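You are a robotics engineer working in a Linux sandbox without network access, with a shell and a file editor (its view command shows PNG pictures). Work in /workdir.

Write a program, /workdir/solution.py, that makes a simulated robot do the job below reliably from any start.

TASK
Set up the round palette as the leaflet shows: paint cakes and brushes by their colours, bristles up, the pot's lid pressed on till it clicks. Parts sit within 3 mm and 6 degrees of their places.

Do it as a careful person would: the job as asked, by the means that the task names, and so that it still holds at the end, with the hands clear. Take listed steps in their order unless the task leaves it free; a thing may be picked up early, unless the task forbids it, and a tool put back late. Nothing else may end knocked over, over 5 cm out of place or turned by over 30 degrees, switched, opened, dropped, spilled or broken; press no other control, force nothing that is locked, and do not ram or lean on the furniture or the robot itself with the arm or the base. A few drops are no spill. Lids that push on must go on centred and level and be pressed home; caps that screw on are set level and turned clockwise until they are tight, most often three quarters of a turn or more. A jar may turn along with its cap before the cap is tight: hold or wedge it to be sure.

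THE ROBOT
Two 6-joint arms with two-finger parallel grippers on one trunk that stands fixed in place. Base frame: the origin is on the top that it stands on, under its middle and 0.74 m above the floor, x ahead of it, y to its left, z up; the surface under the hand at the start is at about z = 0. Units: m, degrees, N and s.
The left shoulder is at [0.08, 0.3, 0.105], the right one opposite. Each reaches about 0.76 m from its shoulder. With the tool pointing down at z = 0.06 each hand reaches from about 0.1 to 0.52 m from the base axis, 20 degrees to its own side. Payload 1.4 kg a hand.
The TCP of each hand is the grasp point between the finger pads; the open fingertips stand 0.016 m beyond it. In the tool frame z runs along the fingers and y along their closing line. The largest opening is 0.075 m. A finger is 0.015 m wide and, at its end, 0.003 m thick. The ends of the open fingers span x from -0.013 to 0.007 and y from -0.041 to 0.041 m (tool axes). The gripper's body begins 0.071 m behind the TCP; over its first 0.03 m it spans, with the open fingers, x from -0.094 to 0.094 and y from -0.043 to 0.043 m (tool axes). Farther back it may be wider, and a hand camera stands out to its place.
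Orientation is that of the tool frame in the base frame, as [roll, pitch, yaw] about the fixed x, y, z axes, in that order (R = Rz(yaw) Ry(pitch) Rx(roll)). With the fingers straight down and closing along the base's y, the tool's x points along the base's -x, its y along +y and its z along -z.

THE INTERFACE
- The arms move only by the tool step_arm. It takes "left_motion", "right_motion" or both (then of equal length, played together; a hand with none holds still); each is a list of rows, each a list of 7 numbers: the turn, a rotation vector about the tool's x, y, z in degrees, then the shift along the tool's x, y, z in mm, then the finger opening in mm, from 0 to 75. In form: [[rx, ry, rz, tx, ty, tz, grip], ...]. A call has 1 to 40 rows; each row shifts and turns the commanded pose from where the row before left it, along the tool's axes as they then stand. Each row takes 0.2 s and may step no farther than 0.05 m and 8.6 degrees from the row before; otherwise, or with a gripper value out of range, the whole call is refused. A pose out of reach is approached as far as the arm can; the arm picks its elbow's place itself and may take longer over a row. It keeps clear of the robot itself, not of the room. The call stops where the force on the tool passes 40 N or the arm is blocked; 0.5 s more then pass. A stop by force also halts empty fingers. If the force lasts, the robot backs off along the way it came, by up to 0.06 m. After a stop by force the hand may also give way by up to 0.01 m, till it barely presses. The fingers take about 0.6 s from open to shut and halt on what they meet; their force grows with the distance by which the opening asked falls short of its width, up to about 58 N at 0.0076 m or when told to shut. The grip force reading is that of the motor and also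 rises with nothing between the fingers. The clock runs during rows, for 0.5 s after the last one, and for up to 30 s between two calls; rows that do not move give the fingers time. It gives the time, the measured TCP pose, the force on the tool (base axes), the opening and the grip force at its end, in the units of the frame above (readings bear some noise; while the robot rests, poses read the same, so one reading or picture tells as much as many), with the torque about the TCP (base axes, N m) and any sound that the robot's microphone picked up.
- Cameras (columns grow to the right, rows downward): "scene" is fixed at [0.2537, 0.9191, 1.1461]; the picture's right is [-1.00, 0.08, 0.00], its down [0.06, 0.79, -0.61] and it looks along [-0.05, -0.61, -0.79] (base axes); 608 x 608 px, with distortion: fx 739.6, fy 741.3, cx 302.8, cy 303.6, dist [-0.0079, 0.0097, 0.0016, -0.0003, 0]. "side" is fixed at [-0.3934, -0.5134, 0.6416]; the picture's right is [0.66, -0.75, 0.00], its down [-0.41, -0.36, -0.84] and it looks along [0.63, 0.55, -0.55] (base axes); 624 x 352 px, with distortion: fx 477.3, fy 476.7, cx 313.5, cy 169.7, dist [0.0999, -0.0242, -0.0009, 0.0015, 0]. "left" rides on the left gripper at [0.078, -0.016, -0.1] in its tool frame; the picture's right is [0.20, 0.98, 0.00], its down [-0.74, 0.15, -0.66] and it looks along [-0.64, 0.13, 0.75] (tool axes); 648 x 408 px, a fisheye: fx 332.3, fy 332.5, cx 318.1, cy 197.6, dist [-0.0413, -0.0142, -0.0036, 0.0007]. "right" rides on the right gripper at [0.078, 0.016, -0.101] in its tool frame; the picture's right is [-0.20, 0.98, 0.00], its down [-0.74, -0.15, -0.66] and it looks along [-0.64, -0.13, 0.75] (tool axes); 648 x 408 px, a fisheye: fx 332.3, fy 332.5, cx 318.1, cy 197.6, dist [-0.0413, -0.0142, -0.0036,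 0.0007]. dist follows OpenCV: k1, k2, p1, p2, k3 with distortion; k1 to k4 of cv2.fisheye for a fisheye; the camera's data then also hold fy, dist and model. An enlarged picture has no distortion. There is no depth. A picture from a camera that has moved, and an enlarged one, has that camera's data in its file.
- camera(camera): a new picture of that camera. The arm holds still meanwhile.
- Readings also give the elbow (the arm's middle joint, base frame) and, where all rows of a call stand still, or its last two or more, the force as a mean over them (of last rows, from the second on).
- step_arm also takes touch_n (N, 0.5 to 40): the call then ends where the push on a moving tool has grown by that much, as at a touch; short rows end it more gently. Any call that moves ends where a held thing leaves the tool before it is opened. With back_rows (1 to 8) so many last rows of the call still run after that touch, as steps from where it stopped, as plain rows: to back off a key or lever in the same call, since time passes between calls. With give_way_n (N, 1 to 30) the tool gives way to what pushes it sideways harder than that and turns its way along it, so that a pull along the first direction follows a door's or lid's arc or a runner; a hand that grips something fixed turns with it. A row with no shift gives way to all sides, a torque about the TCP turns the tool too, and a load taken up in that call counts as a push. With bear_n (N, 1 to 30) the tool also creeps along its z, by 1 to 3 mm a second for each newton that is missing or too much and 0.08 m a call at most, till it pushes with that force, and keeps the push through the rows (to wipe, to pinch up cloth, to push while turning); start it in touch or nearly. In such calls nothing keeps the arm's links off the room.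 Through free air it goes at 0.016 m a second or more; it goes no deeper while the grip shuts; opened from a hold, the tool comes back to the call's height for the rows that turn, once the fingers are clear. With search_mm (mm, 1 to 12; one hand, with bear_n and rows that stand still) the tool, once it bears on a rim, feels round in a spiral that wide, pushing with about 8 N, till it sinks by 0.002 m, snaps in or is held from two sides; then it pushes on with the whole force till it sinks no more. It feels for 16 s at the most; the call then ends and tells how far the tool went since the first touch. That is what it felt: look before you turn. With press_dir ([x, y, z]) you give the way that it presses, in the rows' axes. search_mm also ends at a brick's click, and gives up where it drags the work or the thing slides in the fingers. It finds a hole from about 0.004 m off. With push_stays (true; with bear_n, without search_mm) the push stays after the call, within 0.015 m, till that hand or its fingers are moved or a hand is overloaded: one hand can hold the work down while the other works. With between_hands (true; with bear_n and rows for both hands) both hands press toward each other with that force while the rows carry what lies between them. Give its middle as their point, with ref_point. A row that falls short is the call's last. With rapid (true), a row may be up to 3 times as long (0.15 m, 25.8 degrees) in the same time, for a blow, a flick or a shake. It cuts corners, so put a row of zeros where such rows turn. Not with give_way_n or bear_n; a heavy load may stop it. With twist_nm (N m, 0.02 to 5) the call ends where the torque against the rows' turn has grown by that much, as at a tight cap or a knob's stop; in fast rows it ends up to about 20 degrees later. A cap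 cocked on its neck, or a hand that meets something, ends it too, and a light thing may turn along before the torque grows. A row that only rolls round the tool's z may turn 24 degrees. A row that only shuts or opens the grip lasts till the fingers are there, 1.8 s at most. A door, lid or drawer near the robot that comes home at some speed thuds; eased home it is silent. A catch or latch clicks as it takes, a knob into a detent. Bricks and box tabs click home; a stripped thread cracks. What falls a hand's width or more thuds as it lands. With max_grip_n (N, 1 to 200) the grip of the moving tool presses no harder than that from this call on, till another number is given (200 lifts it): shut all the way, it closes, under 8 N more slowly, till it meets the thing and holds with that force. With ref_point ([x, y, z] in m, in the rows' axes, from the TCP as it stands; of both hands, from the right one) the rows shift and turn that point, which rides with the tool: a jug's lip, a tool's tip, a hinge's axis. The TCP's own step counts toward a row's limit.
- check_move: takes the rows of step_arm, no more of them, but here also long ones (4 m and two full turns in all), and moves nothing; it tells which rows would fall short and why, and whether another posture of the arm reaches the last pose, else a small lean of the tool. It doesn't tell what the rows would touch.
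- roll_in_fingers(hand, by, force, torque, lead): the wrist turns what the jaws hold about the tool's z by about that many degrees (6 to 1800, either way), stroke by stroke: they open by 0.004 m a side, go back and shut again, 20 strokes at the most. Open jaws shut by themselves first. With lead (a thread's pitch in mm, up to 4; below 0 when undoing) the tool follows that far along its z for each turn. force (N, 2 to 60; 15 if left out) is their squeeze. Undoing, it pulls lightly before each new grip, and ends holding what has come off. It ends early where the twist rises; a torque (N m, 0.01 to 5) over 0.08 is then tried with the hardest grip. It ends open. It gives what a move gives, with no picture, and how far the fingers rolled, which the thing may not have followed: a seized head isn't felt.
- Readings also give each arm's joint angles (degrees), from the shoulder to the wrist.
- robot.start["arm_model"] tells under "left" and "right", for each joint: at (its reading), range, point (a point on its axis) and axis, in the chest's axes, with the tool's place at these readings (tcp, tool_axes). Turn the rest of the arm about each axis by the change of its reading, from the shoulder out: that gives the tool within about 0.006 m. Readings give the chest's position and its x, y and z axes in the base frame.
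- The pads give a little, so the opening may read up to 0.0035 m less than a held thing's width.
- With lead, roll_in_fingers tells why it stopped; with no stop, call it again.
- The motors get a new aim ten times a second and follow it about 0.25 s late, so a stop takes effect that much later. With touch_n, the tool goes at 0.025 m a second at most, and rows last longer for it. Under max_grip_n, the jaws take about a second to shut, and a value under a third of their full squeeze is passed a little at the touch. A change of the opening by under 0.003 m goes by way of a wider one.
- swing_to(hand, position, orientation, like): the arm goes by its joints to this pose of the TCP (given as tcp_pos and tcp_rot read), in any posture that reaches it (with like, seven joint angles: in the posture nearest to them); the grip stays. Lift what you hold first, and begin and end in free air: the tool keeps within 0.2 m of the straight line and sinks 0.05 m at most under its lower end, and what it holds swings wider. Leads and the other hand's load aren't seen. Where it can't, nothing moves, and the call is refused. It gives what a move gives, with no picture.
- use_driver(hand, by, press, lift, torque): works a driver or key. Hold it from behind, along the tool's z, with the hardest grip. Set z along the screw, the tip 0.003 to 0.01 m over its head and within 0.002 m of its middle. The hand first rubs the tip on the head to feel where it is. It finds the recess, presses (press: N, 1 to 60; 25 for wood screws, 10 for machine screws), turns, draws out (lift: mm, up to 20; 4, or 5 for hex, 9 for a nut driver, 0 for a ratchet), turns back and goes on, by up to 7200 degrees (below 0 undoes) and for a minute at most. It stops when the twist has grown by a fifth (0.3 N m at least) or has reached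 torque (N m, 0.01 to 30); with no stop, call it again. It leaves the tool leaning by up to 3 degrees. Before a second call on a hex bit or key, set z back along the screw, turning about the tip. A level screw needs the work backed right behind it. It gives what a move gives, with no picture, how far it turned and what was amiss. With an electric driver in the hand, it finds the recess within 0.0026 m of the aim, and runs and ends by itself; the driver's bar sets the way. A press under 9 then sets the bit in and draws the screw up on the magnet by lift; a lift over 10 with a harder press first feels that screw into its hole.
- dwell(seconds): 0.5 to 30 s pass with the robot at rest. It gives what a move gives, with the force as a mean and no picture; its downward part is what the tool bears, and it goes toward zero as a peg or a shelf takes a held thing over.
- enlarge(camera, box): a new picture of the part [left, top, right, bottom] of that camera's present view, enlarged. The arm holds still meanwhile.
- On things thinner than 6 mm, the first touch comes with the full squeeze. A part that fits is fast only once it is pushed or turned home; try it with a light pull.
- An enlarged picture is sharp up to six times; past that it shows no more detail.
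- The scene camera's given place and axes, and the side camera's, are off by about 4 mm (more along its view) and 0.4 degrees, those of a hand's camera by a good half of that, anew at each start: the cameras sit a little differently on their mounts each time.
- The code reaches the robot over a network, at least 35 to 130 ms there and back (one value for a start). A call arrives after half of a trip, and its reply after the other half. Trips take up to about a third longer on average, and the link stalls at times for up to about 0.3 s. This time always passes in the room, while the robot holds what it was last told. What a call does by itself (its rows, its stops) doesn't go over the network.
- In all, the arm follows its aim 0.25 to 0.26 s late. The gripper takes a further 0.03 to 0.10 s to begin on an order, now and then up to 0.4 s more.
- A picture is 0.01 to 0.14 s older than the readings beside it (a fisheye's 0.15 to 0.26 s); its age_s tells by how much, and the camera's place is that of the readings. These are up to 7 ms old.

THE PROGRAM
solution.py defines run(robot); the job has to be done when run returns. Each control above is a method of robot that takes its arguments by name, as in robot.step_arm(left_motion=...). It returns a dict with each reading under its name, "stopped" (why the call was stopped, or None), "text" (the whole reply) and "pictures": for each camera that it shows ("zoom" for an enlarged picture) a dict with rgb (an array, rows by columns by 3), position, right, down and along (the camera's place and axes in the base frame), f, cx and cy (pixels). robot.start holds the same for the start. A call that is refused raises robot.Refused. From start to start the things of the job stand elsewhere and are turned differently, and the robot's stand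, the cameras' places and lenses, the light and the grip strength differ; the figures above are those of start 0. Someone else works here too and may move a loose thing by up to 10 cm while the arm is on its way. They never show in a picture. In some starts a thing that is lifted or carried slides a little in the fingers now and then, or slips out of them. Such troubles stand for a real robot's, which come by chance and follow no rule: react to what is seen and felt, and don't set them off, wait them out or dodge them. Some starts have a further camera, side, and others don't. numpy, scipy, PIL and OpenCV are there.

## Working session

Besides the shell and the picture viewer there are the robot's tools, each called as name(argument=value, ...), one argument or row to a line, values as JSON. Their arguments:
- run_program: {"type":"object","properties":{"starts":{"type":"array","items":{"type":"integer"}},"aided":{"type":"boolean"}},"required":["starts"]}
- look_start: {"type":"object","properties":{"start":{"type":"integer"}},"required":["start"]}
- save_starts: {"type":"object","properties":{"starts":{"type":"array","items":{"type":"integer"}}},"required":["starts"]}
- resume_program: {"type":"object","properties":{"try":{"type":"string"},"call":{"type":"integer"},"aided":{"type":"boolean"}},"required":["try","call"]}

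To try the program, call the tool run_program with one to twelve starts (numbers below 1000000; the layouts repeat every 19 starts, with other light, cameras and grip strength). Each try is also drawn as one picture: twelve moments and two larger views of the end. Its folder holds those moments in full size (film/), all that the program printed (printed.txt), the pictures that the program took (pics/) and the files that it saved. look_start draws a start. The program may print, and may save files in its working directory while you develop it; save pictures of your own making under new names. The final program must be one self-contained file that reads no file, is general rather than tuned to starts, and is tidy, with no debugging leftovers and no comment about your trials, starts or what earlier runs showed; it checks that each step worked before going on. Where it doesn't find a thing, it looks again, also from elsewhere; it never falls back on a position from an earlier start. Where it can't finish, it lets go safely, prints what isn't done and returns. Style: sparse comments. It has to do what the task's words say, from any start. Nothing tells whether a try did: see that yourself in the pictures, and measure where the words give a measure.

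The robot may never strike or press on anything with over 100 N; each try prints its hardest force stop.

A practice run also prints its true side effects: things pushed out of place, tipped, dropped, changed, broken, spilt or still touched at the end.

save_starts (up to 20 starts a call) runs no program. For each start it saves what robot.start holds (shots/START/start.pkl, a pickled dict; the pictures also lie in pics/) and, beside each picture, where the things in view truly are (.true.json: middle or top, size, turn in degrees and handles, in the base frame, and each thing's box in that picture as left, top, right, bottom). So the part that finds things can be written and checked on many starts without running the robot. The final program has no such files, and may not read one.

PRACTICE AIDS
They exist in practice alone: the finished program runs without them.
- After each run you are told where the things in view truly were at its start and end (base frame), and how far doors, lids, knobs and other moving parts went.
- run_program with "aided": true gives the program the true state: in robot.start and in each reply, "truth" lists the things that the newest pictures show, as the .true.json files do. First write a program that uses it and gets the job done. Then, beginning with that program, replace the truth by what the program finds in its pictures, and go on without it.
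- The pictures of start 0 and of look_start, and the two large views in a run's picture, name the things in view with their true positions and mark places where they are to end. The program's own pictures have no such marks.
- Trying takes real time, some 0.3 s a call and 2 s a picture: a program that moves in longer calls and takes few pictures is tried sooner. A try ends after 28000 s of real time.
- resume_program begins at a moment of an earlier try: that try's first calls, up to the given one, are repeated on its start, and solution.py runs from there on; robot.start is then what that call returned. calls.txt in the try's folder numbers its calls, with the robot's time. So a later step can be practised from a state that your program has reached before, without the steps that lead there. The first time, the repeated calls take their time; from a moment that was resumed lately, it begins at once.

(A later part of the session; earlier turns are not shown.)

```bash
cd /workdir && sed -n 1,420p src/g_job.py
```

```text
# The job

def aimed(tool, grasp, goal):
    """The tool's pose nearest to the given one that brings a held part to a goal."""
    R = align((tool @ grasp)[:3, 2], goal[:3, 2]) @ tool[:3, :3]
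    return pose(goal[:3, 3] - R @ grasp[:3, 3], R)


class Job:
    GRIP = 25

    def __init__(self, robot):
        self.robot = robot
        self.arms = [Arm(robot, hand) for hand in ('right', 'left')]
        self.steps = kit()
        self.parts = sum(self.steps, [])
        self.room = Room(self.arms, self.parts)
        self.sight = Sight(robot, self.room)
        self.finder = Finder(self.room)
        self.planner = Planner(self.room)
        self.parked = set()

    def travel(self, arm, q, headroom=0.075):
        way = self.room.route(arm, q, headroom)
        if way is None:
            raise Setback('no clear way')
        self.parked.discard(arm)
        arm.follow(way, 0.7 if arm.held else 0.9)

    def park(self, arm, most=60):
        """Tucks an arm in, turned as far outward as the room allows."""
        q = self.room.TUCKED + np.outer(np.arange(most, -1, -10) * SIDE[arm.hand], np.eye(6)[0])
        room = self.room.clearance(arm, q)[1]
        arm.rest = q[np.argmax(room > min(0.04, room.max() - 0.001))]
        self.travel(arm, arm.rest, 0.09)
        self.parked.add(arm)

    def use(self, arm):
        """Parks all arms but this one."""
        for other in self.arms:
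            if other is not arm and other not in self.parked:
                self.park(other)

    def find_palette(self):
        sight, room = self.sight, self.room
        views = [View(self.robot.start['pictures'][camera]) for camera in sight.fixes]
        for view in views:
            sight.mask_robot(view)
        sight.find_board(views)
        for most in (60, 100, 20):
            for arm in self.arms:
                self.park(arm, most)
            sight.find_board(views + [sight.overview(camera) for camera in sight.fixes])
            sight.known = [camera for camera in sight.fixes if sight.register(camera)]
            if sight.known:
                views = [sight.overview(camera) for camera in sight.known]
                room.board = track(views, board_model, room.board, [0.02, 0.03, 1e-5, 1e-3, 1e-3, 2], (20, 12, 6, 3, 2)).T
                return
        raise Setback('the palette was not found')

    def calibrate(self, arm):
        """Looks at the palette from postures that differ as much as can be."""
        self.use(arm)
        sight, seen = self.sight, []
        weights = np.array([1.5, 1.5, 1, 1, 1.5, 0.6])
        for _ in range(16):
            known = len(arm.cal.sightings)
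            q, _ = sight.outlooks(arm, self.room.palette[:3, 3], 0.2, 0.32, 0.1 if known > 2 else 0.13, 0.035, 1500)
            if len(q):
                novelty = np.min([length((q - old) * weights) for old in seen], 0) if seen else 0
                seen.append(q[np.argmax(novelty - 0.3 * length((q - arm.q) * weights))])
                self.travel(arm, seen[-1], 0.11)
                sight.calibrate(arm, sight.snap(arm), rough=known < 5)
            if len(arm.cal.sightings) == 4 and arm.cal.sigma[1, 0] > 0.001:
                sight.find_fingers(arm)
            if len(arm.cal.sightings) >= 10:
                return
        raise Setback('the %s hand could not be calibrated' % arm.hand)

    # Looking for parts

    def look(self, target, near=0.19, far=0.26, before=(), facing=Z):
        """Brings a hand's camera to see a point from the side it faces, apart from the views before; gives its arm."""
        arms = sorted(self.arms, key=lambda arm: length(arm.base[:3, 3] - target) + 0.08 * (arm in self.parked))
        for (more, aside, margin), arm in itertools.product(((0, 0.2, 0.025), (0.06, 0.7, 0.02), (0.2, 0.7, 0.012)), arms):
            q, ray = self.sight.outlooks(arm, target, near, far + more, margin=margin, count=1000, aside=aside)
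            cost = length(q - arm.q) + (2 if facing is Z else 10) * angle(ray, -facing)
            for view in before:
                cost += 12 * (40 - angle(ray, target - view.eye)).clip(0)
            for k in np.argsort(cost)[:3]:
                self.use(arm)
                if self.room.route(arm, q[k], tries=10) is not None:
                    self.travel(arm, q[k])
                    return arm
        return None

    def tour(self, first=None):
        """Views of the whole table, from the fixed cameras and then from the hands; those near a point first."""
        room = self.room

        def ordered(P):
            return P if first is None else P[np.argsort(length(P - first))]
        self.use(None)
        for centre in ordered(apply(room.board, grid([0], [-0.38, 0, 0.38], [0]))):
            for camera in self.sight.known:
                yield self.sight.overview(camera, centre + grid([-0.22, 0.22], [-0.2, 0.2], [0]))
        stops = [(x, side * y, 0) for side in (-1, 1) for x, y in ((-0.13, 0.2), (0.1, 0.22), (0.08, 0.44), (-0.12, 0.44))]
        stops += [(-0.1, 0, 0), (0.12, 0, 0)] if first is not None else []
        for target in ordered(apply(room.board, np.array(stops))):
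            arm = self.look(target, 0.26, 0.33)
            if arm:
                yield self.sight.snap(arm)

    def survey(self):
        """Finds all parts: the big ones first, and the rest once more when their rivals are known."""
        views = list(self.tour())
        for part in 2 * sorted(self.parts, key=lambda part: -part.radius * part.height):
            if part.T is None and self.finder.find(part, views):
                part.sure = not part.slim and self.finder.stood(part, part.T) is not None

    def search(self, part):
        """Looks for a lost part, first round where it was last seen."""
        views = []
        last = self.room.palette[:3, 3] if part.last is None else part.last * [1, 1, 0]
        arm = self.look(last, 0.27, 0.34)
        for view in itertools.chain([self.sight.snap(arm)] if arm else [], self.tour(last)):
            views.append(view)
            if self.finder.find(part, views[-1:], 0.6):
                return
        if not self.finder.find(part, views, 0.25):
            raise Setback('it is nowhere to be seen')

    def examine(self, part):
        """Measures a part's pose from two sides."""
        views = []
        for _ in range(2):
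            arm = self.look(part.centre, before=views)
            if arm:
                views.append(self.sight.snap(arm))
                if self.room.level(part.centre) == FLOOR:
                    self.sight.anchor(views[-1])
        if self.finder.witnesses(part, part.T, views, 0.4):
            fit = self.finder.refine(part, views, part.T, (14, 9, 5, 3, 2))
            colour = unlike(self.finder.colour(part, fit.T, views), part.tint)
            dbg('  examine', part.name, '%.2f' % fit.share, 'colour %.1f' % colour, apply(fit.T, part.middle), '%.1f' % angle(fit.T[:3, 2], Z))
            part.lose()
            if fit.share > 0.6 and colour < 3.5:
                self.finder.note(part, fit.T)
            elif not self.finder.find(part, views, 0.4):
                part.ghosts.append(part.last)
                raise Setback('it is not where it was')
        if not part.slim and (part.tumbled or angle(part.T[:3, 2], Z) > 55):
            self.orient(part)
        part.sure = True

    def orient(self, part):
        """Tells a tipped part's hollow top from its underside."""
        poses = [part.T, part.flipped(part.T)]
        scores = [0.015, 0.015]
        for k, T in enumerate(poses):
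            arm = self.look(part.centre, 0.15, 0.24, facing=T[:3, 2]) if T[2, 2] > -0.3 else None
            if arm:
                view = self.sight.snap(arm, part.hull(margin=0.012))
                fit = self.finder.fit(part, [view], T, [0.002] * 3 + [6] * 3, (24, 16, 10, 6, 3, 2))
                if fit.share > 0.4 and angle(view.eye - part.centre, fit.T[:3, 2]) < 72:
                    scores[k] = self.finder.hollowness(part, fit.T, view)
        dbg('  orient', part.name, np.array(scores), 'call', REC.n)
        part.T = poses[int(np.argmax(scores))]

    # Handling parts

    def lower(self, arm, goal, way=Z, past=0.0):
        """Goes down to a pose in short stages, till it is there or held up; gives the way that is left."""
        while True:
            wanted = max((arm.tool - goal)[:3, 3] @ way - 0.009, -past)
            wanted = wanted if wanted > 0.002 else -past
            arm.move(shifted(goal, wanted * way), 0.25)
            left = (arm.tool - goal)[:3, 3] @ way
            dbg('  lower %.1f' % (wanted * 1e3), (arm.tool - goal)[:3, 3] * 1e3, arm.force)
            if left > wanted + 0.0035 or wanted <= 0 or arm.balked:
                return left

    def clear_of_ground(self, arm, T, opening):
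        """A tool pose, raised as far as the fingers need."""
        return shifted(T, max(0.0003 - self.room.clearance(arm, arm.solve(T[None]), opening, False)[0][0], 0) * Z)

    @staticmethod
    def heed_balk(arm):
        if arm.balked:
            arm.berth += 0.002
            raise Setback("the hand would meet the arm's base")

    def take(self, part, plan):
        arm, pick, up = plan.arm, plan.pick, upward(plan.pick)
        self.use(arm)
        arm.opening, arm.heard = plan.opening, ''
        self.travel(arm, arm.solve(shifted(pick, Planner.HOVER * up)))
        for height in (Planner.HOVER, 0.024 if part.name == 'pot' else 0.016):
            if height < Planner.HOVER:
                arm.move(shifted(pick, height * up), 0.4)
            self.heed_balk(arm)
            centre, axis, view = part.centre, part.T[:3, 2], self.sight.snap(arm)
            if not self.finder.confirm(part, view):
                part.lose()
                self.finder.find(part, [view], 0.55)
                raise Setback('it has been moved')
            pick = pose(part.centre, align(axis, part.T[:3, 2])) @ shifted(pick, -centre)
            if length(part.centre - centre) > 0.01 or self.room.clearance(arm, arm.solve(pick[None]), but=part)[1][0] < -0.002:
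                raise Setback('it has been shifted')
        pick = self.clear_of_ground(arm, pick, plan.opening)
        left = self.lower(arm, pick, up)
        self.heed_balk(arm)
        if left > 0.003:
            part.sure = False
            raise Setback('the fingers did not get round it')
        if apart(arm.tool, pick)[0] > 0.0012:
            arm.move(pick, 0.2)
        arm.grip(0, self.GRIP)
        arm.step(arm.still(2))
        dbg('  gripped', arm.width, (arm.tool - pick)[:3, 3] * 1e3, arm.force)
        if abs(arm.width + 0.001 - 2 * part.radius) > 0.003:
            arm.grip(plan.opening)
            part.sure = False
            raise Setback('the grasp missed')
        arm.held, arm.grasp = part, inv(arm.tool) @ part.T
        arm.grasp[1, 3] -= apply(arm.grasp, part.middle)[1]
        arm.retreat(0.025 * Z)
        self.regard(arm)

    def regard(self, arm, P=None):
        """Checks that a part is still held, and how; gives the view."""
        view = self.sight.snap(arm, P)
        if not arm.holds() or not self.finder.held(arm, view):
            raise Setback('it is not held properly')
        return view

    def release(self, arm):
        part = arm.held
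        part.T = arm.tool @ arm.grasp
        arm.grip(2 * part.radius + Planner.PLAY)
        arm.held = None
        standing = part.slim and abs(part.T[2, 2]) > 0.7
        arm.retreat(-0.04 * arm.tool[:3, 2] if standing else Planner.HOVER * upward(arm.tool))

    def set_aside(self, arm, put=None):
        """Sets the held part down with the tool turned and placed as put, or else right below where it is."""
        part, start = arm.held, arm.tool if put is None else put

        def goal():
            T = start @ arm.grasp
            centre = apply(T, part.middle)
            T = shifted(start, (self.room.level(centre) + part.drop(T[:3, 2]) - centre[2]) * Z)
            return self.clear_of_ground(arm, T, 2 * part.radius + Planner.PLAY)
        if put is not None:
            self.travel(arm, arm.solve(shifted(goal(), 0.02 * Z)), 0.05)
            self.finder.held(arm, self.sight.snap(arm))
        if self.lower(arm, goal()) > 0.008 and put is not None:
            self.planner.spurned.append((arm, put))
            raise Setback('something is in the way')
        self.release(arm)
        part.tumbled = part.slim or angle(part.T[:3, 2], Z) > 45
        part.lose()
        part.sure = self.finder.find(part, [self.sight.snap(arm)]) and not part.tumbled \
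            and self.finder.stood(part, part.T) is not None

    def aim(self, arm, goal, offset, hover):
        """Brings the held part just over its seat, or an offset from it; gives the seat and the tool's goal."""
        part = arm.held
        for turn in range(4):
            seat = self.room.palette @ part.seat
            view = self.regard(arm, drum(seat @ pose(0.03 * Z), 0.035, 0.045) if part.slim else None)
            seat = self.sight.follow_palette(view) @ part.seat
            goal = aimed(goal, arm.grasp, shifted(seat, offset))
            off = (part.T - seat)[:3, 3] - offset
            dbg('  off', off * 1e3, 'call', REC.n)
            if length(off[:2]) > 0.012:
                self.travel(arm, arm.solve(shifted(goal, (part.depth + 2 * hover) * Z)), 0.05)
            elif turn and length(off[:2]) < 0.0012 or turn == 3:
                break
            else:
                arm.move(shifted(goal, (part.depth + hover) * Z), 0.3)
        return seat, goal

    def seat(self, arm, put):
        """Sets the held part into its seat, trying a little to each side if it does not go in."""
        part, room = arm.held, self.room
        opening, hover = 2 * part.radius + Planner.PLAY, 0.004 if part.slim else 0.005
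        self.sight.check_palette()
        goal = aimed(put, arm.grasp, room.palette @ part.seat)
        if self.planner.strain(arm, goal[None], opening, part, part.depth + 0.02)[0] > 70:
            cost, puts = self.planner.seating(arm, part, inv(arm.grasp)[None])
            if cost[0] == np.inf:
                raise Setback('it cannot be set in as it is held')
            goal = puts[0]
        self.travel(arm, arm.solve(shifted(goal, (part.depth + (0.008 if part.slim else 0.016)) * Z)), 0.05)
        across = unit(goal[:3, 1] * [1, 1, 0])
        ahead = np.cross(across, Z)
        for offset in 0.002 * np.array([0 * Z, 0 * Z, ahead, -ahead, across, -across, 2 * ahead, -2 * ahead]):
            seat, goal = self.aim(arm, goal, offset, hover)
            stop = self.clear_of_ground(arm, goal, opening)
            raised = (stop - goal)[2, 3]
            if raised > Planner.SINK + 0.001 or room.clearance(arm, arm.solve(stop[None]), opening, False)[1][0] < -0.002:
                raise Setback('it has slid too far in the fingers')
            left = raised + self.lower(arm, stop, past=0.0007)
            if left < (raised + part.depth) / 2:
                break
            arm.retreat((part.depth + hover + 0.002 - left) * Z)
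        else:
            raise Setback('it did not go in')
        self.release(arm)
        part.sure = False
        part.placed = part.sure = self.finder.seated(part, self.sight.anchor(self.sight.snap(arm)))
        part.T = room.palette @ part.seat
        part.clicked = arm.heard_click()

    def press(self, lid):
        """Presses the lid down with the fingertips till it is heard to click."""
        plan, centre = self.planner.pressing(lid), lid.centre
        if plan.cost == np.inf:
            raise Setback('it cannot be reached from above')
        arm = plan.arm
        self.planner.spurned.append((arm, plan.put))
        self.use(arm)
        arm.opening, arm.heard = plan.opening, ''
        self.travel(arm, arm.solve(shifted(plan.put, 0.015 * Z)))
        if not self.finder.confirm(lid, self.sight.snap(arm)) or length(lid.centre - centre) > 0.006:
            lid.placed = lid.sure = False
            raise Setback('it is not on the pot')
        top = shifted(plan.put, lid.centre - centre)
        arm.move(shifted(top, 0.005 * Z), 0.3, 0.0012)
        idle = arm.force[2]
        for _ in range(16):
            lid.clicked = arm.heard_click()
            stopped = arm.nudge(-0.002 * Z)
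            dbg('  press', (arm.tool - top)[:3, 3] * 1e3, arm.force, arm.heard)
            if lid.clicked or stopped or arm.force[2] - idle > 26:
                break
        arm.retreat(0.03 * Z)
        lid.clicked = arm.heard_click()
        lid.T = self.room.palette @ lid.seat
        if not lid.clicked:
            lid.placed = lid.tries % 2 == 0
            raise Setback('it did not click')

    def recover(self):
        """Frees the hands after a setback, setting down what they hold."""
        for arm in self.arms:
            for shelve in (True, True, False):
                part = arm.held
                if part is not None:
                    arm.step(arm.still(1))
                    part.T = arm.tool @ arm.grasp
                    if not arm.holds():
                        arm.held, part.tumbled = None, True
                        part.lose()
                    else:
                        self.attempt(part.name, self.set_aside, arm, self.planner.shelving(arm, part) if shelve else None)
            if self.room.lowest(arm, arm.q) < 0.05:
                arm.retreat(Planner.HOVER * upward(arm.tool))

    def locate(self, part):
        """Makes sure of a part's pose, and notes if it is in its seat."""
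        if part.T is None:
            self.search(part)
        if not part.sure:
            self.examine(part)
            seat = self.room.palette @ part.seat
            if length(part.centre - apply(seat, part.middle)) < 0.0025 and angle(part.T[:3, 2], Z) < 4:
                part.T, part.placed = seat, True

    def carry(self, part, plan):
        dbg('=====', part.name, 'call', REC.n, 'cost %.0f' % plan.cost, plan.arm and (plan.arm.hand, plan.final, round(float(plan.opening), 3), plan.arm.solve(plan.pick).round(), plan.arm.solve(plan.put).round()))
        self.planner.spurned.append((plan.arm, plan.pick))
        self.take(part, plan)
        self.planner.spurned[-1] = (plan.arm, plan.put)
        if plan.final:
            self.seat(plan.arm, plan.put)
        else:
            self.set_aside(plan.arm, plan.put)
        self.planner.spurned.pop()

    def make_room(self, part):
        """Moves aside the nearest loose part that may bar the fingers' way."""
        others = [other for other in self.room.loose() if other is not part and not other.placed]
        for other in sorted(others, key=lambda other: length(other.centre - part.centre)):
            if length(other.centre - part.centre) < other.height + 0.06:
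                self.locate(other)
                plan = self.planner.plan(other, early=True)
                if plan.cost < np.inf:
                    return self.carry(other, plan)

    def advance(self, part):
        """Takes a part one step nearer to being done."""
        self.recover()
        if part.placed:
            return self.press(part)
        self.locate(part)
        if not part.placed:
            plan = self.planner.plan(part)
            if plan.cost < np.inf:
                return self.carry(part, plan)
            part.sure = False
            for arm in self.arms:
                arm.berth = max(arm.berth - 0.002, -0.006)
            if part.tries % 2 == 0:
                self.make_room(part)
            raise Setback('there is no way to grasp it')

    def attempt(self, subject, action, *arguments):
        try:
            action(*arguments)
        except (Setback, self.robot.Refused, np.linalg.LinAlgError) as setback:
            print('%s: %s' % (subject, setback))
            dbg('SETBACK', subject, setback, 'call', REC.n)

    def install(self, part):
        self.planner.spurned = []
        for arm in self.arms:
```

```bash
cd /workdir && sed -n 420,500p src/g_job.py; cat src/d_arm.py
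```

```text
        for arm in self.arms:
            arm.berth = 0.0
        for _ in range(min(part.tries, 7)):
            if part.ready and not part.done:
                part.tries -= 1
                self.attempt(part.name, self.advance, part)

    def review(self):
        """Checks that all that has been set in is still in its seat. A pot goes by its lid once that has clicked."""
        sight, room = self.sight, self.room

        def unproven(parts, view):
            sight.anchor(view)
            return [part for part in parts if not (self.finder.witnesses(part, part.T, [view], 0.5) and self.finder.seated(part, view))]
        self.recover()
        self.use(None)
        covered = [part.pot for part in self.parts if isinstance(part, Lid) and part.done]
        doubtful = [part for part in self.parts if part.placed and part not in covered]
        for camera in sight.known:
            doubtful = unproven(doubtful, sight.overview(camera, drum(room.palette, 0.13, 0.03)))
        while doubtful:
            part, views = doubtful[0], []
            while part in doubtful and len(views) < 2:
                arm = self.look(part.centre, before=views)
                if not arm:
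                    break
                views.append(sight.snap(arm))
                doubtful = unproven(doubtful, views[-1])
            if part in doubtful:
                doubtful.remove(part)
                part.placed = part.sure = not views or part.clicked
                dbg('DOUBT', part.name, len(views))

    def prepare(self):
        self.find_palette()
        for arm in self.arms:
            self.calibrate(arm)
        self.survey()

    def work(self):
        self.prepare()
        due = []
        for step in self.steps:
            due += step
            for _ in range(3):
                for part in due:
                    self.install(part)
                self.attempt('review', self.review)
                if not any(part.ready and part.tries and not part.done for part in due):
                    break

    def withdraw(self):
        """Lets go of what is held, and clears the hands away."""
        self.attempt('letting go', self.recover)
        for arm in self.arms:
            if arm not in self.parked:
                self.attempt('parking', self.park, arm)


def run(robot):
    job = Job(robot)
    job.attempt('stopped', job.work)
    job.withdraw()
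    left = [part.name for part in job.parts if not part.done]
    print('Not done: ' + ', '.join(left) if left else 'The palette is set up.')


# The arms

SIDE = {'left': 1, 'right': -1}
UPPER, FORE, BEND, WRIST = 0.264, 0.2522, 13.77, 0.074
HAND = np.array([0.044, 0.0, 0.1664])
LIMITS = np.array([[-138, -80, 32, -80, -80, -112], [138, 110, 168, 81, 80, 112]])
MASSES = np.array([1.3, 1.0, 0.45, 0.4, 0.7])

# A finger's outline in two convex pieces: x, thickness and z in the tool frame.
FINGER_TIP = np.array([[0.004, 0.002, 0.0158], [-0.007, 0.002, 0.0158], [0.006, 0.0046, 0.003],
                       [0.006, 0.0064, -0.007], [-0.028, 0.0064, -0.007]])
FINGER_ROOT = np.array([[0.006, 0.0064, -0.007], [-0.028, 0.0064, -0.007], [0.008, 0.023, -0.05],
                        [-0.046, 0.02, -0.034], [-0.094, 0.023, -0.06], [0.008, 0.023, -0.075], [-0.094, 0.023, -0.075]])


def chain(q):
    """The tool's pose, the shoulder, elbow, wrist and wrist centre, and the joints' axes, from the arm's base."""
    q = np.moveaxis(q, -1, 0)
    R0 = about(2, q[0])
    R1 = R0 @ about(1, q[1] + q[2] + q[3])
    R = R1 @ about(0, q[4]) @ about(2, q[5])
    shoulder = 0.02 * R0[..., 0]
    elbow = shoulder + UPPER * (R0 @ about(1, q[1]))[..., 2]
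    wrist = elbow + FORE * (R0 @ about(1, q[1] + q[2] - BEND))[..., 2]
    centre = wrist + WRIST * R1[..., 2]
    axes = np.stack([R0[..., 2], R0[..., 1], R0[..., 1], R0[..., 1], R1[..., 0], R[..., 2]], -2)
    return pose(centre + R @ HAND, R), np.stack([shoulder, elbow, wrist, centre], -2), axes


def joints(T):
    """The joint angles for a tool pose; past the arm's reach, those of the stretched arm."""
    centre = T[..., :3, 3] - T[..., :3, :3] @ HAND
    yaw = bearing(centre)
    M = about(2, -yaw) @ T[..., :3, :3]
    pitch = np.degrees(np.arctan2(M[..., 0, 2], M[..., 2, 2])) % 360
    M = about(1, -pitch) @ M
    r = length(centre[..., :2]) - 0.02 - WRIST * np.sin(np.radians(pitch))
    z = centre[..., 2] - WRIST * np.cos(np.radians(pitch))
    fold = np.arccos(np.clip((r * r + z * z - UPPER ** 2 - FORE ** 2) / (2 * UPPER * FORE), -1, 0.97))
    lift = np.degrees(np.arctan2(r, z) - np.arctan2(FORE * np.sin(fold), UPPER + FORE * np.cos(fold)))
    elbow = np.degrees(fold) + BEND
    return np.stack([yaw, lift, elbow, pitch - lift - elbow, np.degrees(np.arctan2(-M[..., 1, 2], M[..., 2, 2])),
                     np.degrees(np.arctan2(-M[..., 0, 1], M[..., 0, 0]))], -1)


def gravity(q):
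    """The torque of the links' weight about each joint."""
    T, points, axes = chain(q)
    shoulder, elbow, wrist, centre = np.moveaxis(points, -2, 0)
    places = np.stack([(shoulder + elbow) / 2, (elbow + wrist) / 2, (wrist + centre) / 2,
                       centre + 0.02 * T[..., :3, 2], apply(T, [-0.036, 0, -0.08])], -2)
    torques = [0 * q[..., 0]]
    for j, pivot in enumerate([shoulder, elbow, wrist, centre, centre]):
        moment = MASSES[j:] @ (places[..., j:, :] - pivot[..., None, :])
        torques.append((np.cross(moment, -9.81 * Z) * axes[..., j + 1, :]).sum(-1))
    return np.stack(torques, -1)


def leeway(q):
    """The degrees left to the nearest joint limit."""
    return np.minimum(q - LIMITS[0], LIMITS[1] - q).min(-1)


def finger_pieces(opening):
    return [np.concatenate([piece * [1, side, 1], piece * [1, 0, 1]]) + side * opening / 2 * Y
            for side in (-1, 1) for piece in (FINGER_TIP, FINGER_ROOT)]


def finger_model(opening):
    def model(eye):
        edges = Edges()
        for side in (-1, 1):
            def at(x, y, z):
                return x, side * (y + opening / 2), z
            edges.line(at(0.0061, 0.0048, 0.002), at(0.0061, 0.0067, -0.008), side * Y, 'black', 8)
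            edges.line(at(0.0063, 0.0099, -0.0185), at(0.0065, 0.0167, -0.035), side * Y, 'black', 10)
            edges.line(at(-0.0102, 0.0004, 0.0114), at(-0.0296, 0.0012, -0.0092), -side * Y, 'black', 16)
            edges.line(at(0.0015, 0.0003, 0.0158), at(-0.005, 0.0003, 0.0158), Z, 'black', 4)
            edges.line(at(0.0025, 0.0005, 0.0158), at(0.0025, 0.0016, 0.0158), Z, 'black', 2, 2.0)
        return edges
    return model


class Calibration:
    """Where the tool and its camera truly are for given readings.

    The rows of the state are the base's pose, the camera's mount, and for each joint its offset, its sag under
    load, its backlash and its scale error.
    """
    USUAL = np.array([[0] * 6, [0] * 6, [0] * 6, [0, 0.05, 0, 0.2, 0.15, 0], [0.1, 0, 0, 0.12, 0.1, 0], [0] * 6])
    SIGMA = np.array([[0.02, 0.015, 0.008, 0.012, 0.015, 0.015], [0.003, 0.003, 0.003, 0.005, 0.005, 0.005],
                      [1, 1, 1, 4, 2.5, 3], [0.01, 0.04, 0.08, 0.15, 0.15, 0.05],
                      [0.03, 0.02, 0.02, 0.08, 0.08, 0.1], [0.08, 0.15, 0.15, 0.15, 0.15, 0.05]])
    NOISE = np.diag(np.r_[[0.0004] * 3, [0.0015] * 3] ** 2)

    def __init__(self, base, mount):
        self.base, self.mount = base, mount
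        self.usual, self.sigma = self.USUAL.copy(), self.SIGMA.copy()
        self.state = self.USUAL.copy()
        self.sightings = []

    @staticmethod
    def loads(q, lash):
        g = gravity(q)
        pressed = np.tanh(g / 0.1)
        pressed[..., 0] = lash
        return np.stack([1 + 0 * q, g, pressed, (q - [0, 30, 100, 50, 0, 0]) / 50], -2)

    def true_base(self, state=None):
        return self.base @ nudge((self.state if state is None else state)[0], np.zeros(3))

    def true_mount(self, state=None):
        return nudge((self.state if state is None else state)[1], np.zeros(3)) @ self.mount

    def true_joints(self, q, lash=0):
        return q + (self.loads(q, lash) * self.state[2:]).sum(-2)

    def set_mount(self, shift):
        self.usual[1, :3] = self.state[1, :3] = shift
        self.sigma[1, :3] = 0.0004

    def add(self, q, lash, lens, camera, centre, spread):
        """Takes in a camera pose measured with a covariance about centre; lens is its pose on the mount."""
        whiten = np.linalg.inv(np.linalg.cholesky(spread + self.NOISE))
        self.sightings = self.sightings[:12] + self.sightings[12:][-50:] \
            + [(q, self.loads(q, lash), lens @ inv(camera), centre, whiten)]
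        q, loads, back, centre, whiten = (np.array(column) for column in zip(*self.sightings))

        def misfit(x):
            state = self.usual + x.reshape(6, 6) * self.sigma
            D = self.true_base(state) @ chain(q + (loads * state[2:]).sum(-2))[0] @ self.true_mount(state) @ back
            d = np.concatenate([(D[:, :3, :3] @ centre[..., None])[..., 0] + D[:, :3, 3] - centre,
                                rotvec(D[:, :3, :3])], 1)
            e = (whiten @ d[..., None])[..., 0]
            return np.r_[(e / (1 + (e / 3) ** 2) ** 0.25).ravel(), x]
        x = least_squares(misfit, ((self.state - self.usual) / self.sigma).ravel(), method='lm', max_nfev=400).x
        self.state = self.usual + x.reshape(6, 6) * self.sigma


class Arm:
    """One arm. Joint angles are as read; poses are true ones."""
    LASH = 0.2

    def __init__(self, robot, hand):
        self.robot, self.hand = robot, hand
        self.base = pose([0.06, 0.3 * SIDE[hand], 0.105])
        self.gear = None
        self.read(robot.start)
        self.opening = min(self.width, 0.075)
        self.lens = View(robot.start['pictures'][hand])
        self.cal = Calibration(self.base, inv(self.reading) @ self.lens.T)
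        self.held = self.grasp = None
        self.berth = 0.0
        self.balked = False
        self.heard = ''
        self.rest = self.q

    def read(self, reply, way=()):
        R = Rotation.from_euler('xyz', reply[self.hand + '_tcp_rot'], degrees=True).as_matrix()
        self.reading = pose(reply[self.hand + '_tcp_pos'], R)
        self.q = joints(inv(self.base) @ self.reading)
        self.width = reply[self.hand + '_gripper_width']
        self.force = np.array(reply[self.hand + '_wrist_force'])
        yaws = np.array([q[0] for q in way] or [self.q[0]])
        gone = np.cumsum(np.abs(np.diff(yaws, prepend=yaws[0])) + 1e-9)
        for yaw in yaws + (self.q[0] - yaws[-1]) * gone / gone[-1]:
            self.gear = yaw if self.gear is None else np.clip(self.gear, yaw - self.LASH, yaw + self.LASH)
        self.lash = (self.gear - self.q[0]) / self.LASH

    @property
    def tool(self):
        return self.forward(self.q, self.lash)

    def forward(self, q, lash=0):
        return self.cal.true_base() @ chain(self.cal.true_joints(q, lash))[0]

    def solve(self, T, lash=0):
        q = wanted = joints(inv(self.cal.true_base()) @ T)
        for _ in range(2):
            q = q + wanted - self.cal.true_joints(q, lash)
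        return q

    def gripper_balls(self, opening):
        """Balls (x, y, z, radius) that cover the gripper with a margin; the fingers come first."""
        balls = []
        for piece, links in ((FINGER_TIP, ((0, 1, 3), (0, 2, 3), (2, 3, 2), (1, 4, 5))),
                             (FINGER_ROOT, ((0, 2, 4), (1, 3, 3), (3, 4, 4), (0, 3, 3), (2, 4, 6)))):
            for a, b, n in links:
                for x, thick, z in np.linspace(piece[a], piece[b], n):
                    margin = 0.06 * (0.0158 - z)
                    balls += [(x, side * (opening / 2 + y), z, margin) for side in (-1, 1) for y in (0, thick)]
        fingers = len(balls)
        balls += [(x, y, -0.086, 0.022) for x, y in grid(np.linspace(-0.08, -0.006, 4), np.linspace(-0.033, 0.033, 3))]
        balls += [(-0.044, 0, z, 0.038) for z in (-0.115, -0.14, -0.166)]
        camera = self.cal.mount[:3, 3] - 0.012 * self.cal.mount[:3, 2]
        balls += [(*camera, 0.024)] + [(*(camera * t + np.array([-0.044, 0, -0.125]) * (1 - t)), 0.012) for t in (0.4, 0.6, 0.8)]
        return np.array(balls), fingers

    def link_balls(self, q):
        """Balls that cover the links: the upper arm's five, the cranked forearm's five, and the wrist's."""
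        _, points, axes = chain(self.cal.true_joints(q))
        shoulder, elbow, wrist, centre = np.moveaxis(points, -2, 0)
        c, s = np.cos(np.radians(BEND)), np.sin(np.radians(BEND))
        crank = wrist - c * (c * (wrist - elbow) + s * np.cross(axes[..., 2, :], wrist - elbow))
        balls = [(shoulder + t * (elbow - shoulder), 0.04) for t in (0.25, 0.45, 0.65, 0.85)] + [(elbow, 0.052)]
        balls += [(crank + t * (wrist - crank), 0.046) for t in (0.08, 0.31, 0.54, 0.77, 1.0)]
        balls += [(centre - t * axes[..., 4, :], 0.042) for t in (0.0, 0.06)] + [(wrist - 0.04 * axes[..., 4, :], 0.036)]
        return apply(self.cal.true_base(), np.stack([b[0] for b in balls], -2)), np.array([b[1] for b in balls])

    def rows(self, way, pace):
        """Rows that follow a way in joint space, starting and ending gently."""
        way = np.concatenate([np.linspace(a, b, int(np.abs(b - a).max()) + 1, endpoint=False)
                              for a, b in zip(way, way[1:])] + [way[-1:]])
        T = chain(way)[0]
        shift, turn = apart(T[:-1], T[1:])
        cost = np.max([shift / 0.042, turn / 7.5, np.abs(np.diff(way, axis=0)).max(1) / 7.5], 0) / pace + 1e-9
        total = np.r_[0, np.cumsum(cost)]
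        n = int(np.ceil(total[-1] + 2 * min(1.0, total[-1])))
        speed = np.minimum(np.minimum(np.arange(n) + 1, n - np.arange(n)) / 3, 1)
        marks = np.r_[0, np.cumsum(speed)] / speed.sum() * total[-1]
        T = chain(np.stack([np.interp(marks, total, column) for column in way.T], 1))[0]
        D = inv(T[:-1]) @ T[1:]
        return np.c_[np.degrees(rotvec(D[:, :3, :3])), D[:, :3, 3] * 1000, np.full(n, self.opening * 1000)].tolist()

    def still(self, n):
        return [[0, 0, 0, 0, 0, 0, float(self.opening * 1000)]] * n

    def step(self, rows, way=(), **options):
        reply = self.robot.step_arm(**{self.hand + '_motion': rows}, **options)
        self.read(reply, () if reply['stopped'] else way)
        self.balked = "the robot's body" in reply['text']
        self.heard += str(reply.get('heard') or '')
        return reply

    def follow(self, way, pace=1.0):
        way = np.concatenate([[self.q], way])
        rows = self.rows(way, pace) + self.still(2)
        for i in range(0, len(rows), 40):
            reply = self.step(rows[i:i + 40], way if i + 40 >= len(rows) else ())
            if reply['stopped']:
                raise Setback(reply['stopped'])

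    def line(self, A, B):
        n = 1 + int(apart(A, B)[0] / 0.01)
        return self.solve(np.array([between(A, B, t) for t in np.arange(1, n + 1) / n]))

    def move(self, T, pace=0.4, within=None):
        """Goes straight to a pose; with within (m), corrects till it is that near."""
        for attempt in range(4):
            way = self.line(self.tool, T)
            swing = way[-1, 0] - self.gear
            way[-1] = self.solve(T, self.lash if abs(swing) < 0.05 else -np.sign(swing))
            if leeway(way).min() < -3:
                raise Setback('out of reach')
            self.follow(way, pace)
            shift, turn = apart(self.tool, T)
            if within is None or (shift < within and turn < 0.6):
                break

    def retreat(self, shift):
        """Goes straight by a shift, or by as much of it as the joints allow."""
        way = self.line(self.tool, shifted(self.tool, shift))
        way = way[np.cumprod(leeway(way) > -3) > 0]
        if len(way):
            self.follow(way, 0.3)

    def nudge(self, shift):
        """Shifts the commanded pose a little, whatever holds the tool up; gives why it was stopped, if it was."""
        row = [0, 0, 0, *(1000 * shift @ self.tool[:3, :3]).tolist(), float(self.opening * 1000)]
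        return self.step([row] + self.still(2))['stopped']

    def heard_click(self):
        return 'snap' in self.heard or 'click' in self.heard

    def grip(self, opening, force=None):
        self.opening = min(opening, 0.075)
        return self.step(self.still(2), **({'max_grip_n': force} if force else {}))

    def holds(self):
        return self.held is not None and self.width > min(2 * self.held.radius, self.held.height) - 0.005
```

```bash
cd /workdir && cat src/e_room.py src/f_plan.py
```

```text
# What the arms must keep clear of

def box_gap(P, T, low, high):
    d = np.abs((P - T[:3, 3]) @ T[:3, :3] - (low + high) / 2) - (high - low) / 2
    return length(np.maximum(d, 0)) + np.minimum(d.max(-1), 0)


def drum_gap(P, T, radius, height):
    A = (P - T[:3, 3]) @ T[:3, :3]
    a, b = np.hypot(A[..., 0], A[..., 1]) - radius, np.abs(A[..., 2] - height / 2) - height / 2
    return np.hypot(np.maximum(a, 0), np.maximum(b, 0)) + np.minimum(np.maximum(a, b), 0)


def ball_gap(P, radii, Q, sizes):
    return (length(P[..., :, None, :] - Q[..., None, :, :]) - radii[:, None] - sizes).min((-1, -2))


class Room:
    """The poses of the board, the palette and the parts, and the furniture round them."""
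    TUCKED = np.array([0, -15, 105, 70, 0, 0])

    def __init__(self, arms, parts):
        self.arms, self.parts = arms, parts
        self.board = self.palette = None
        self.rng = np.random.default_rng(2)

    def loose(self):
        held = [arm.held for arm in self.arms]
        return [part for part in self.parts if part.T is not None and part not in held]

    def move_palette(self, T):
        T = pose([*T[:2, 3], FLOOR], about(2, bearing(T[:3, 0])))
        self.palette = T
        for part in self.parts:
            if part.placed:
                part.T = T @ part.seat

    def tubes(self, but=None):
        """What may hide an edge."""
        return [(self.palette @ tube[0],) + tube[1:] for tube in PALETTE_TUBES] \
            + [(part.T, 0.0, part.radius, part.height) for part in self.parts if part.T is not None and part is not but]

    def level(self, P):
        """The height of the table, board or palette under each point."""
        on_board = (np.abs(apply(inv(self.board), P))[..., :2] < BOARD[:2]).all(-1)
        return np.where(length((P - self.palette[:3, 3])[..., :2]) < 0.13, FLOOR, np.where(on_board, BOARD[2], 0.0))

    def ground_gap(self, P):
        return np.min([P[..., 2], box_gap(P, self.board, -BOARD, BOARD * [1, 1, 0]),
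                       drum_gap(P, shifted(self.palette, -0.012 * Z), 0.130, 0.012),
                       drum_gap(P, self.palette, 0.117, 0.006)], 0)

    def leaflet(self):
        return self.board @ pose([0.186, 0, -BOARD[2]], about(1, 24)), np.array([0, -0.225, 0]), np.array([0.3, 0.225, 0.34])

    def thing_gap(self, P, but=None):
        """The distance to the parts and the furniture, but for the ground and the arms."""
        B = apply(inv(self.board), P)
        gaps = [0.37 - B[..., 0], B[..., 1] + 0.59, box_gap(P, *self.leaflet())]
        gaps += [box_gap(P, *rail) for part in self.parts if part.rack is not None for rail in part.rails()]
        drums = [(pose(), 0.062, 0.1), (pose([0, 0, 0.05], about(1, -10)), 0.04, 0.9),
                 (self.palette @ pose(POT_SEAT), 0.030, 0.010)]
        drums += [(self.palette @ pose(c), 0.0108, SOCKET_HEIGHT) for c in SOCKETS.values()]
        drums += [(part.T, part.radius + 0.001, part.height) for part in self.loose() if part is not but]
        low, high = P.reshape(-1, 3).min(0), P.reshape(-1, 3).max(0)
        for T, radius, height in drums:
            c = apply(T, height / 2 * Z)
            if length(c - np.clip(c, low, high)) < np.hypot(radius, height / 2) + 0.1:
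                gaps.append(drum_gap(P, T, radius, height))
        return np.min(gaps, 0)

    def stand_gap(self, P):
        gaps = []
        for arm in self.arms:
            foot = pose(arm.base[:3, 3] * [1, 1, 0])
            gaps += [drum_gap(P, foot, 0.046, 0.13), box_gap(P, foot, np.array([-0.04, -0.103, 0]), np.array([0.04, 0.103, 0.012]))]
        return np.min(gaps, 0)

    @staticmethod
    def own_gap(q, balls):
        """The room between a hand and its arm's foot and shoulder, as the robot itself reckons it."""
        P = apply(chain(q)[0], balls[:, :3])
        wing = (0.038 - 0.5 * P[..., 2]).clip(0)
        foot = np.maximum(np.hypot(P[..., 0], (np.abs(P[..., 1]) - wing).clip(0)) - 0.036, P[..., 2] - 0.015)
        shoulder = length(P - (0.011 * heading(q[:, :1]) + 0.013 * Z)) - 0.05
        return (np.minimum(foot, shoulder) - balls[:, 3]).min(-1)

    @staticmethod
    def hand_balls(arm, opening, loaded=True):
        balls, fingers = arm.gripper_balls(opening)
        if loaded and arm.held:
            load = arm.held.balls()
            balls = np.concatenate([balls, np.c_[apply(arm.grasp, load[:, :3]), load[:, 3]]])
        return balls, fingers

    def clearance(self, arm, q, opening=None, loaded=True, but=None, now=False):
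        """For each set of joint angles, the room left to the ground and to all else, with the other arm parked or as now."""
        opening = arm.opening if opening is None else opening
        balls, fingers = self.hand_balls(arm, opening, loaded)
        P, radii = apply(arm.forward(q), balls[:, :3]), balls[:, 3]
        links, sizes = arm.link_balls(q)
        gaps = [(np.minimum(self.thing_gap(P, but), self.stand_gap(P)) - radii).min(-1),
                0.6 * self.own_gap(q, arm.gripper_balls(opening)[0]) - arm.berth,
                (np.minimum(self.thing_gap(links, but), self.ground_gap(links)) - sizes).min(-1),
                (self.stand_gap(links[:, 5:]) - sizes[5:]).min(-1),
                ball_gap(P[:, fingers:], radii[fingers:], links[:, :8], sizes[:8] - 0.006)]
        for other in self.arms:
            if other is not arm:
                Q, others = self.robot_balls(other, other.q if now else other.rest)
                gaps.append(ball_gap(np.concatenate([P[:, fingers:], links], 1), np.r_[radii[fingers:], sizes], Q, others) - 0.02)
        return (self.ground_gap(P) - radii).min(-1), np.min(gaps, 0)

    def robot_balls(self, arm, q):
        balls, fingers = arm.gripper_balls(arm.opening)
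        tips = np.array([[-0.01, y, -0.015, 0.034] for y in (-0.025, 0.025)] + [[-0.04, y, -0.05, 0.04] for y in (-0.03, 0.03)])
        balls = np.concatenate([balls[fingers:], tips])
        links, sizes = arm.link_balls(q)
        return np.concatenate([links, apply(arm.forward(q), balls[:, :3])]), np.r_[sizes, balls[:, 3]]

    def lowest(self, arm, q):
        balls = self.hand_balls(arm, arm.opening)[0]
        return (apply(arm.forward(q), balls[:, :3])[..., 2] - balls[:, 3]).min(-1)

    def raised(self, arm, q, lift):
        """Joint angles that lift the tool, or tip it outward where the wrist bends no farther."""
        up = arm.solve(shifted(arm.forward(q), np.multiply.outer(lift, Z)))
        up[..., 3:] = np.clip(up[..., 3:], np.minimum(LIMITS[0], q)[..., 3:], np.maximum(LIMITS[1], q)[..., 3:])
        return np.where(np.asarray(lift)[..., None] > 0, up, q)

    def route(self, arm, goal, headroom=0.075, tries=150):
        """A way in joint space: straight up, across above the parts, and straight down."""
        def rise(q, height):
            lift = max(height - self.lowest(arm, q), 0)
            return self.raised(arm, q, np.linspace(0, lift, 2 + int(lift / 0.01)))

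        def stops(a, b, k):
            if k < 10:
                return [a] + [np.r_[q[0], self.TUCKED[1:5], q[5]] for q in (a, b) if k % 2] + [b]
            vias = a + np.sort(self.rng.uniform(size=(1 + k % 2, 1)), 0) * (b - a)
            vias = vias + self.rng.normal(0, [12, 15, 20, 15, 25, 40], vias.shape)
            return [a, *np.clip(vias, *LIMITS), b]
        ends = np.minimum(*self.clearance(arm, np.array([arm.q, goal]), now=True))
        for k in range(tries):
            height = headroom + (0, 0.04, 0.08, 0.13, 0.19)[k // 2 % 5]
            up, down = rise(arm.q, height), rise(goal, height)[::-1]
            if k >= 10:
                up, down = up[:self.rng.integers(2, len(up) + 1)], down[-self.rng.integers(2, len(down) + 1):]
            corners = stops(up[-1], down[0], k)
            across = np.concatenate([np.linspace(a, b, 2 + int(np.abs(b - a).max() / 2.5)) for a, b in zip(corners, corners[1:])])
            if k < 10:
                across = self.raised(arm, across, np.maximum(height - self.lowest(arm, across), 0))
            way = np.concatenate([up, across, down])
            tips = arm.forward(way)[:, :3, 3]
            needed = np.minimum(0.012, np.minimum(ends[0] + 0.1 * length((tips - tips[0])[:, :2]),
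                                                  ends[1] + 0.1 * length((tips - tips[-1])[:, :2])) - 0.003)
            if leeway(way).min() > min(-5, leeway(arm.q) - 1) and all(
                    (np.minimum(*self.clearance(arm, way[::n], now=True)) > needed[::n]).all() for n in (5, 1)):
                return way
        return None


# Choosing how to move a part

class Plan:
    """An arm, its opening, its poses at the pick and at the release, and whether the part is then in its seat."""

    def __init__(self, cost=np.inf, arm=None, opening=None, pick=None, put=None, final=False):
        self.cost, self.arm, self.opening, self.pick, self.put, self.final = cost, arm, opening, pick, put, final


def upward(T):
    """The way up that keeps a thing midway between the fingers."""
    y = T[..., :3, 1]
    return unit(Z - y * y[..., 2:])


def cheapest(plans):
    return min(plans, key=lambda plan: plan.cost, default=Plan())


class Planner:
    """Weighs ways to take and set down a part. Costs are in degrees of tilt, or their like."""
    HOVER = 0.03
    PLAY = 0.008
    SINK = 0.0035
    DETOUR = 30
    YAWS = pose(R=about(2, np.arange(0, 360, 10)))

    def __init__(self, room):
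        self.room = room
        self.spurned = []

    @staticmethod
    def grasps(part, tilts, hold=None):
        """Tool poses in a part's frame, with the fingers above the height hold, or else on its middle."""
        R = about(1, tilts) @ DOWN
        pad = np.array([-0.0015, 0, 0.008 if hold is None else 0.0113])
        lowest = ((FINGER_TIP[:2] * [1, 0, 1] - pad) @ R[:, 2, :].T).min(0)
        return pose(np.outer(0 * tilts + part.middle[2] if hold is None else hold - lowest, Z) - R @ pad, R)

    def strain(self, arm, T, opening, part, rise):
        """The cost of each tool pose by its room to move and to rise; infinite where it has none.

        Fingers that would sink a little into the ground are allowed: they will stay that much higher.
        """
        cost = np.full(len(T), np.inf)
        left = np.flatnonzero(T[:, 2, 2] < -0.25)
        gap, low, free = np.full((3, len(T)), np.inf)
        for height in (0, rise / 2, rise):
            if len(left):
                q = arm.solve(shifted(T[left], height * upward(T[left])))
                free[left] = np.minimum(free[left], leeway(q) + (3 if height else 0))
                q, left = q[free[left] > 2], left[free[left] > 2]
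            if len(left):
                ground, other = self.room.clearance(arm, q, opening, False, part)
                gap[left], low[left] = np.minimum(gap[left], other), np.minimum(low[left], ground)
                left = left[(ground > -self.SINK) & (other > 0.001)]
        cost[left] = 40 * np.exp(-gap[left] / 0.005) + 20 * np.exp(-free[left] / 6) + 8000 * (0.0003 - low[left]).clip(0)
        for who, old in self.spurned:
            if who is arm:
                shift, turn = apart(old, T)
                cost += 25 * (shift < 0.02) * np.exp(-(turn / 35) ** 2)
        return cost

    def best(self, arm, part, T, grasps, opening, rise=HOVER, bias=0.0):
        """For each grasp on the part at pose T, the cost and the tool's pose at the best turn about its axis."""
        poses = T @ self.YAWS @ grasps[:, None]
        cost = np.degrees(np.arcsin(np.abs(poses[..., 2, 1]).clip(0, 1)))
        cost[cost > 45] = np.inf
        cost[cost < np.inf] += self.strain(arm, poses[cost < np.inf], opening, part, rise)
        cost += 0.4 * angle(poses[..., :3, 2], -Z) + bias
        i, k = np.arange(len(grasps)), cost.argmin(1)
        return cost[i, k], poses[i, k]

    def takings(self, arm, part, grasps):
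        """The cost, tool pose and opening for each grasp; the fingers open less where it is tight."""
        costs, picks = self.best(arm, part, part.T, grasps, 2 * part.radius + 0.014)
        openings = np.full(len(grasps), 2 * part.radius + 0.014)
        for play, extra in ((0.009, 12), (0.005, 35)):
            if costs.min() > extra:
                cost, pick = self.best(arm, part, part.T, grasps, 2 * part.radius + play)
                k = cost + extra < costs
                costs[k], picks[k], openings[k] = cost[k] + extra, pick[k], 2 * part.radius + play
        return costs, picks, openings

    def seating(self, arm, part, grasps):
        return self.best(arm, part, self.room.palette @ part.seat, grasps, 2 * part.radius + self.PLAY, part.depth + 0.02)

    def direct(self, arm, part):
        """The best plan that takes the part straight to its seat, and the least that setting it in would cost."""
        tilts = np.arange(-72, -47.0, 4) if part.slim else np.arange(-30, 31.0, 6)
        grasps = self.grasps(part, tilts, part.hold)
        costs, puts = self.seating(arm, part, grasps)
        costs += 0.2 * np.abs(tilts + 64) - 26 if part.slim else 0.7 * np.abs(tilts)
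        keep = costs < np.inf
        if not keep.any():
            return Plan(), np.inf
        taking, picks, openings = self.takings(arm, part, grasps[keep])
        k = (taking + costs[keep]).argmin()
        return Plan(taking[k] + costs[keep][k], arm, openings[k], picks[k], puts[keep][k], True), costs.min()

    def pressing(self, lid):
        """The best plan that puts the fingertips on a lid's top."""
        tilts, opening, plans = np.arange(-18, 19.0, 6), lid.radius + lid.bore - 0.002, []
        for arm in self.room.arms:
            costs, poses = self.best(arm, lid, lid.T, self.grasps(lid, tilts, lid.height), opening, 0.015)
            costs += np.abs(tilts) + 300 * np.abs(poses[:, 2, 1])
            plans.append(Plan(costs.min(), arm, opening, put=poses[costs.argmin()]))
        return cheapest(plans)

    def spots(self, part, arms):
        """The best few free and level places within easy reach of the arms, with their costs."""
        room = self.room
        P = apply(room.board, grid(np.arange(-0.22, 0.15, 0.01), np.arange(-0.5, 0.5, 0.01), [0]))
        P[:, 2] = room.level(P)
        reach = 0.1 if part.slim else part.radius
        level = (room.level(P[:, None] + (reach + 0.015) * ring(12)) == P[:, 2:]).all(1) & (P[:, 2] < FLOOR)
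        gap = np.minimum(room.thing_gap(P + 0.008 * Z, part), length((P - room.palette[:3, 3])[:, :2]) - 0.12) - reach
        cost = 40 * np.exp(-gap.clip(0) / 0.015) + 60 * np.exp(-room.thing_gap(P + 0.14 * Z).clip(0) / 0.05)
        cost += 20 * length(P - part.centre) + sum(30 * (length(P - T[:3, 3]) < 0.04) for _, T in self.spurned)
        for arm in arms:
            cost += 0.1 * ((np.abs(length((P - arm.base[:3, 3])[:, :2]) - 0.32) - 0.08).clip(0) * 100) ** 2
        cost[~level | (gap < (-0.03 if part.slim else 0.01))] = np.inf
        found = []
        while len(found) < 4 and cost.min() < np.inf:
            found.append((cost.min(), P[cost.argmin()]))
            cost[length(P - found[-1][1]) < 0.05] = np.inf
        return found

    def regrasps(self, tilt):
        """The cost still to come for a part let go at a tilt: it stays on its rim, or falls on its top."""
        return self.DETOUR * (3 * (tilt > 49) + 5 * (tilt > 109))

    def aside(self, arm, second, part, spot, grasps):
        """For each grasp, the cost and the tool's pose to set the part down on a spot for the second arm.

        A brush is laid with its bristles away from that arm; all else is set as upright as can be.
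        """
        tilts = np.degrees(np.arctan2(-grasps[:, 0, 2], -grasps[:, 2, 2]))
        leans = np.array([-42, -30, -18, 0, 18, 30.0])
        rest = tilts[:, None] - np.where(leans == 0, tilts.clip(-18, 18)[:, None], leans)
        if part.slim:
            rest = 90 * np.sign(tilts)[:, None]
        R = about(1, -rest.ravel())
        drops = np.array([part.drop(axis) for axis in R[:, :, 2]]) + 0.001
        lying = pose(np.outer(drops, Z) - R @ part.middle, R)
        bias = (1.5 * np.abs(rest) + self.regrasps(np.abs(rest))).reshape(-1, 1)
        if part.slim:
            turned = pose(spot) @ self.YAWS @ lying[:, None]
            free = self.room.thing_gap(apply(turned, part.balls()[:, :3]), part).min(-1) > 0.015
            bias = np.where(free, 0.2 * angle(turned[..., :3, 2], spot - second.base[:3, 3]), np.inf)
        held = lying @ np.repeat(grasps, rest.shape[1], 0)
        cost, poses = self.best(arm, part, pose(spot), held, 2 * part.radius + self.PLAY, bias=bias)
        cost = cost.reshape(rest.shape)
        i, k = np.arange(len(tilts)), cost.argmin(1)
        return cost[i, k], poses.reshape(rest.shape + (4, 4))[i, k]

    def shelving(self, arm, part):
        """The tool's pose to set down a part as it is held, or None."""
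        grasp = inv(arm.grasp)
        grasp = pose(R=about(2, 90 - bearing(grasp[:3, 1]))) @ grasp
        plans = []
        for extra, spot in self.spots(part, [arm]):
            cost, puts = self.aside(arm, arm, part, spot, grasp[None])
            plans.append(Plan(extra + cost[0], put=puts[0]))
        return cheapest(plans).put if cheapest(plans).cost < np.inf else None

    def onward(self, arm, part, T, least):
        """What it would cost an arm to seat the part once it has been let go at pose T."""
        if not part.slim:
            if self.regrasps(angle(T[:3, 2], Z)):
                return least + self.DETOUR
            centre = apply(T, part.middle)
            T = pose([*centre[:2], self.room.level(centre)])
        present, part.T = part.T, T
        cost = self.direct(arm, part)[0].cost
        part.T = present
        return cost

    def detour(self, arm, second, part, hold, least, most):
        """The best plan, if it costs less than most, that leaves the part on a free spot for the second arm."""
        tilts = np.arange(-180, 180, 6.0)
        tilts = tilts[np.abs(np.abs(tilts) - angle(part.T[:3, 2], Z)) < 45]
        grasps = self.grasps(part, tilts, hold)
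        taking, picks, openings = self.takings(arm, part, grasps)
        keep = np.argsort(taking + (0 if part.slim else 0.7) * np.abs(tilts))[:6]
        keep = keep[taking[keep] + least < most]
        plan = Plan(most)
        for extra, spot in self.spots(part, {arm, second}) if len(keep) else ():
            if extra + taking[keep].min() + least < plan.cost:
                putting, puts = self.aside(arm, second, part, spot, grasps[keep])
                i = (taking[keep] + putting).argmin()
                k, cost = keep[i], extra + taking[keep[i]] + putting[i]
                if cost + least < plan.cost:
                    cost += self.onward(second, part, puts[i] @ inv(grasps[k]), least)
                    plan = cheapest([plan, Plan(cost, arm, openings[k], picks[k], puts[i])])
        return plan if plan.arm else Plan()

    def plan(self, part, early=False):
        """The best next move for a part; before its turn it is only moved aside."""
        arms = self.room.arms
        plans, seating = zip(*(self.direct(arm, part) for arm in arms))
        best, least = Plan() if early else cheapest(plans), min(seating)
        if part.slim:
            holds = [(0, part.hold), (10, 0.08), (10, 0.02)]
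        else:
            holds = [(0, None)] if angle(part.T[:3, 2], Z) > 60 else [(0, part.hold), (30, part.height - 0.0045)]
        for extra, hold in holds:
            for arm in sorted(arms, key=lambda arm: length(arm.base[:3, 3] - part.centre)):
                if extra + self.DETOUR + least < best.cost:
                    plan = self.detour(arm, arms[np.argmin(seating)], part, hold, least, best.cost - extra - self.DETOUR)
                    plan.cost += extra + self.DETOUR
                    best = cheapest([best, plan])
        return best
```

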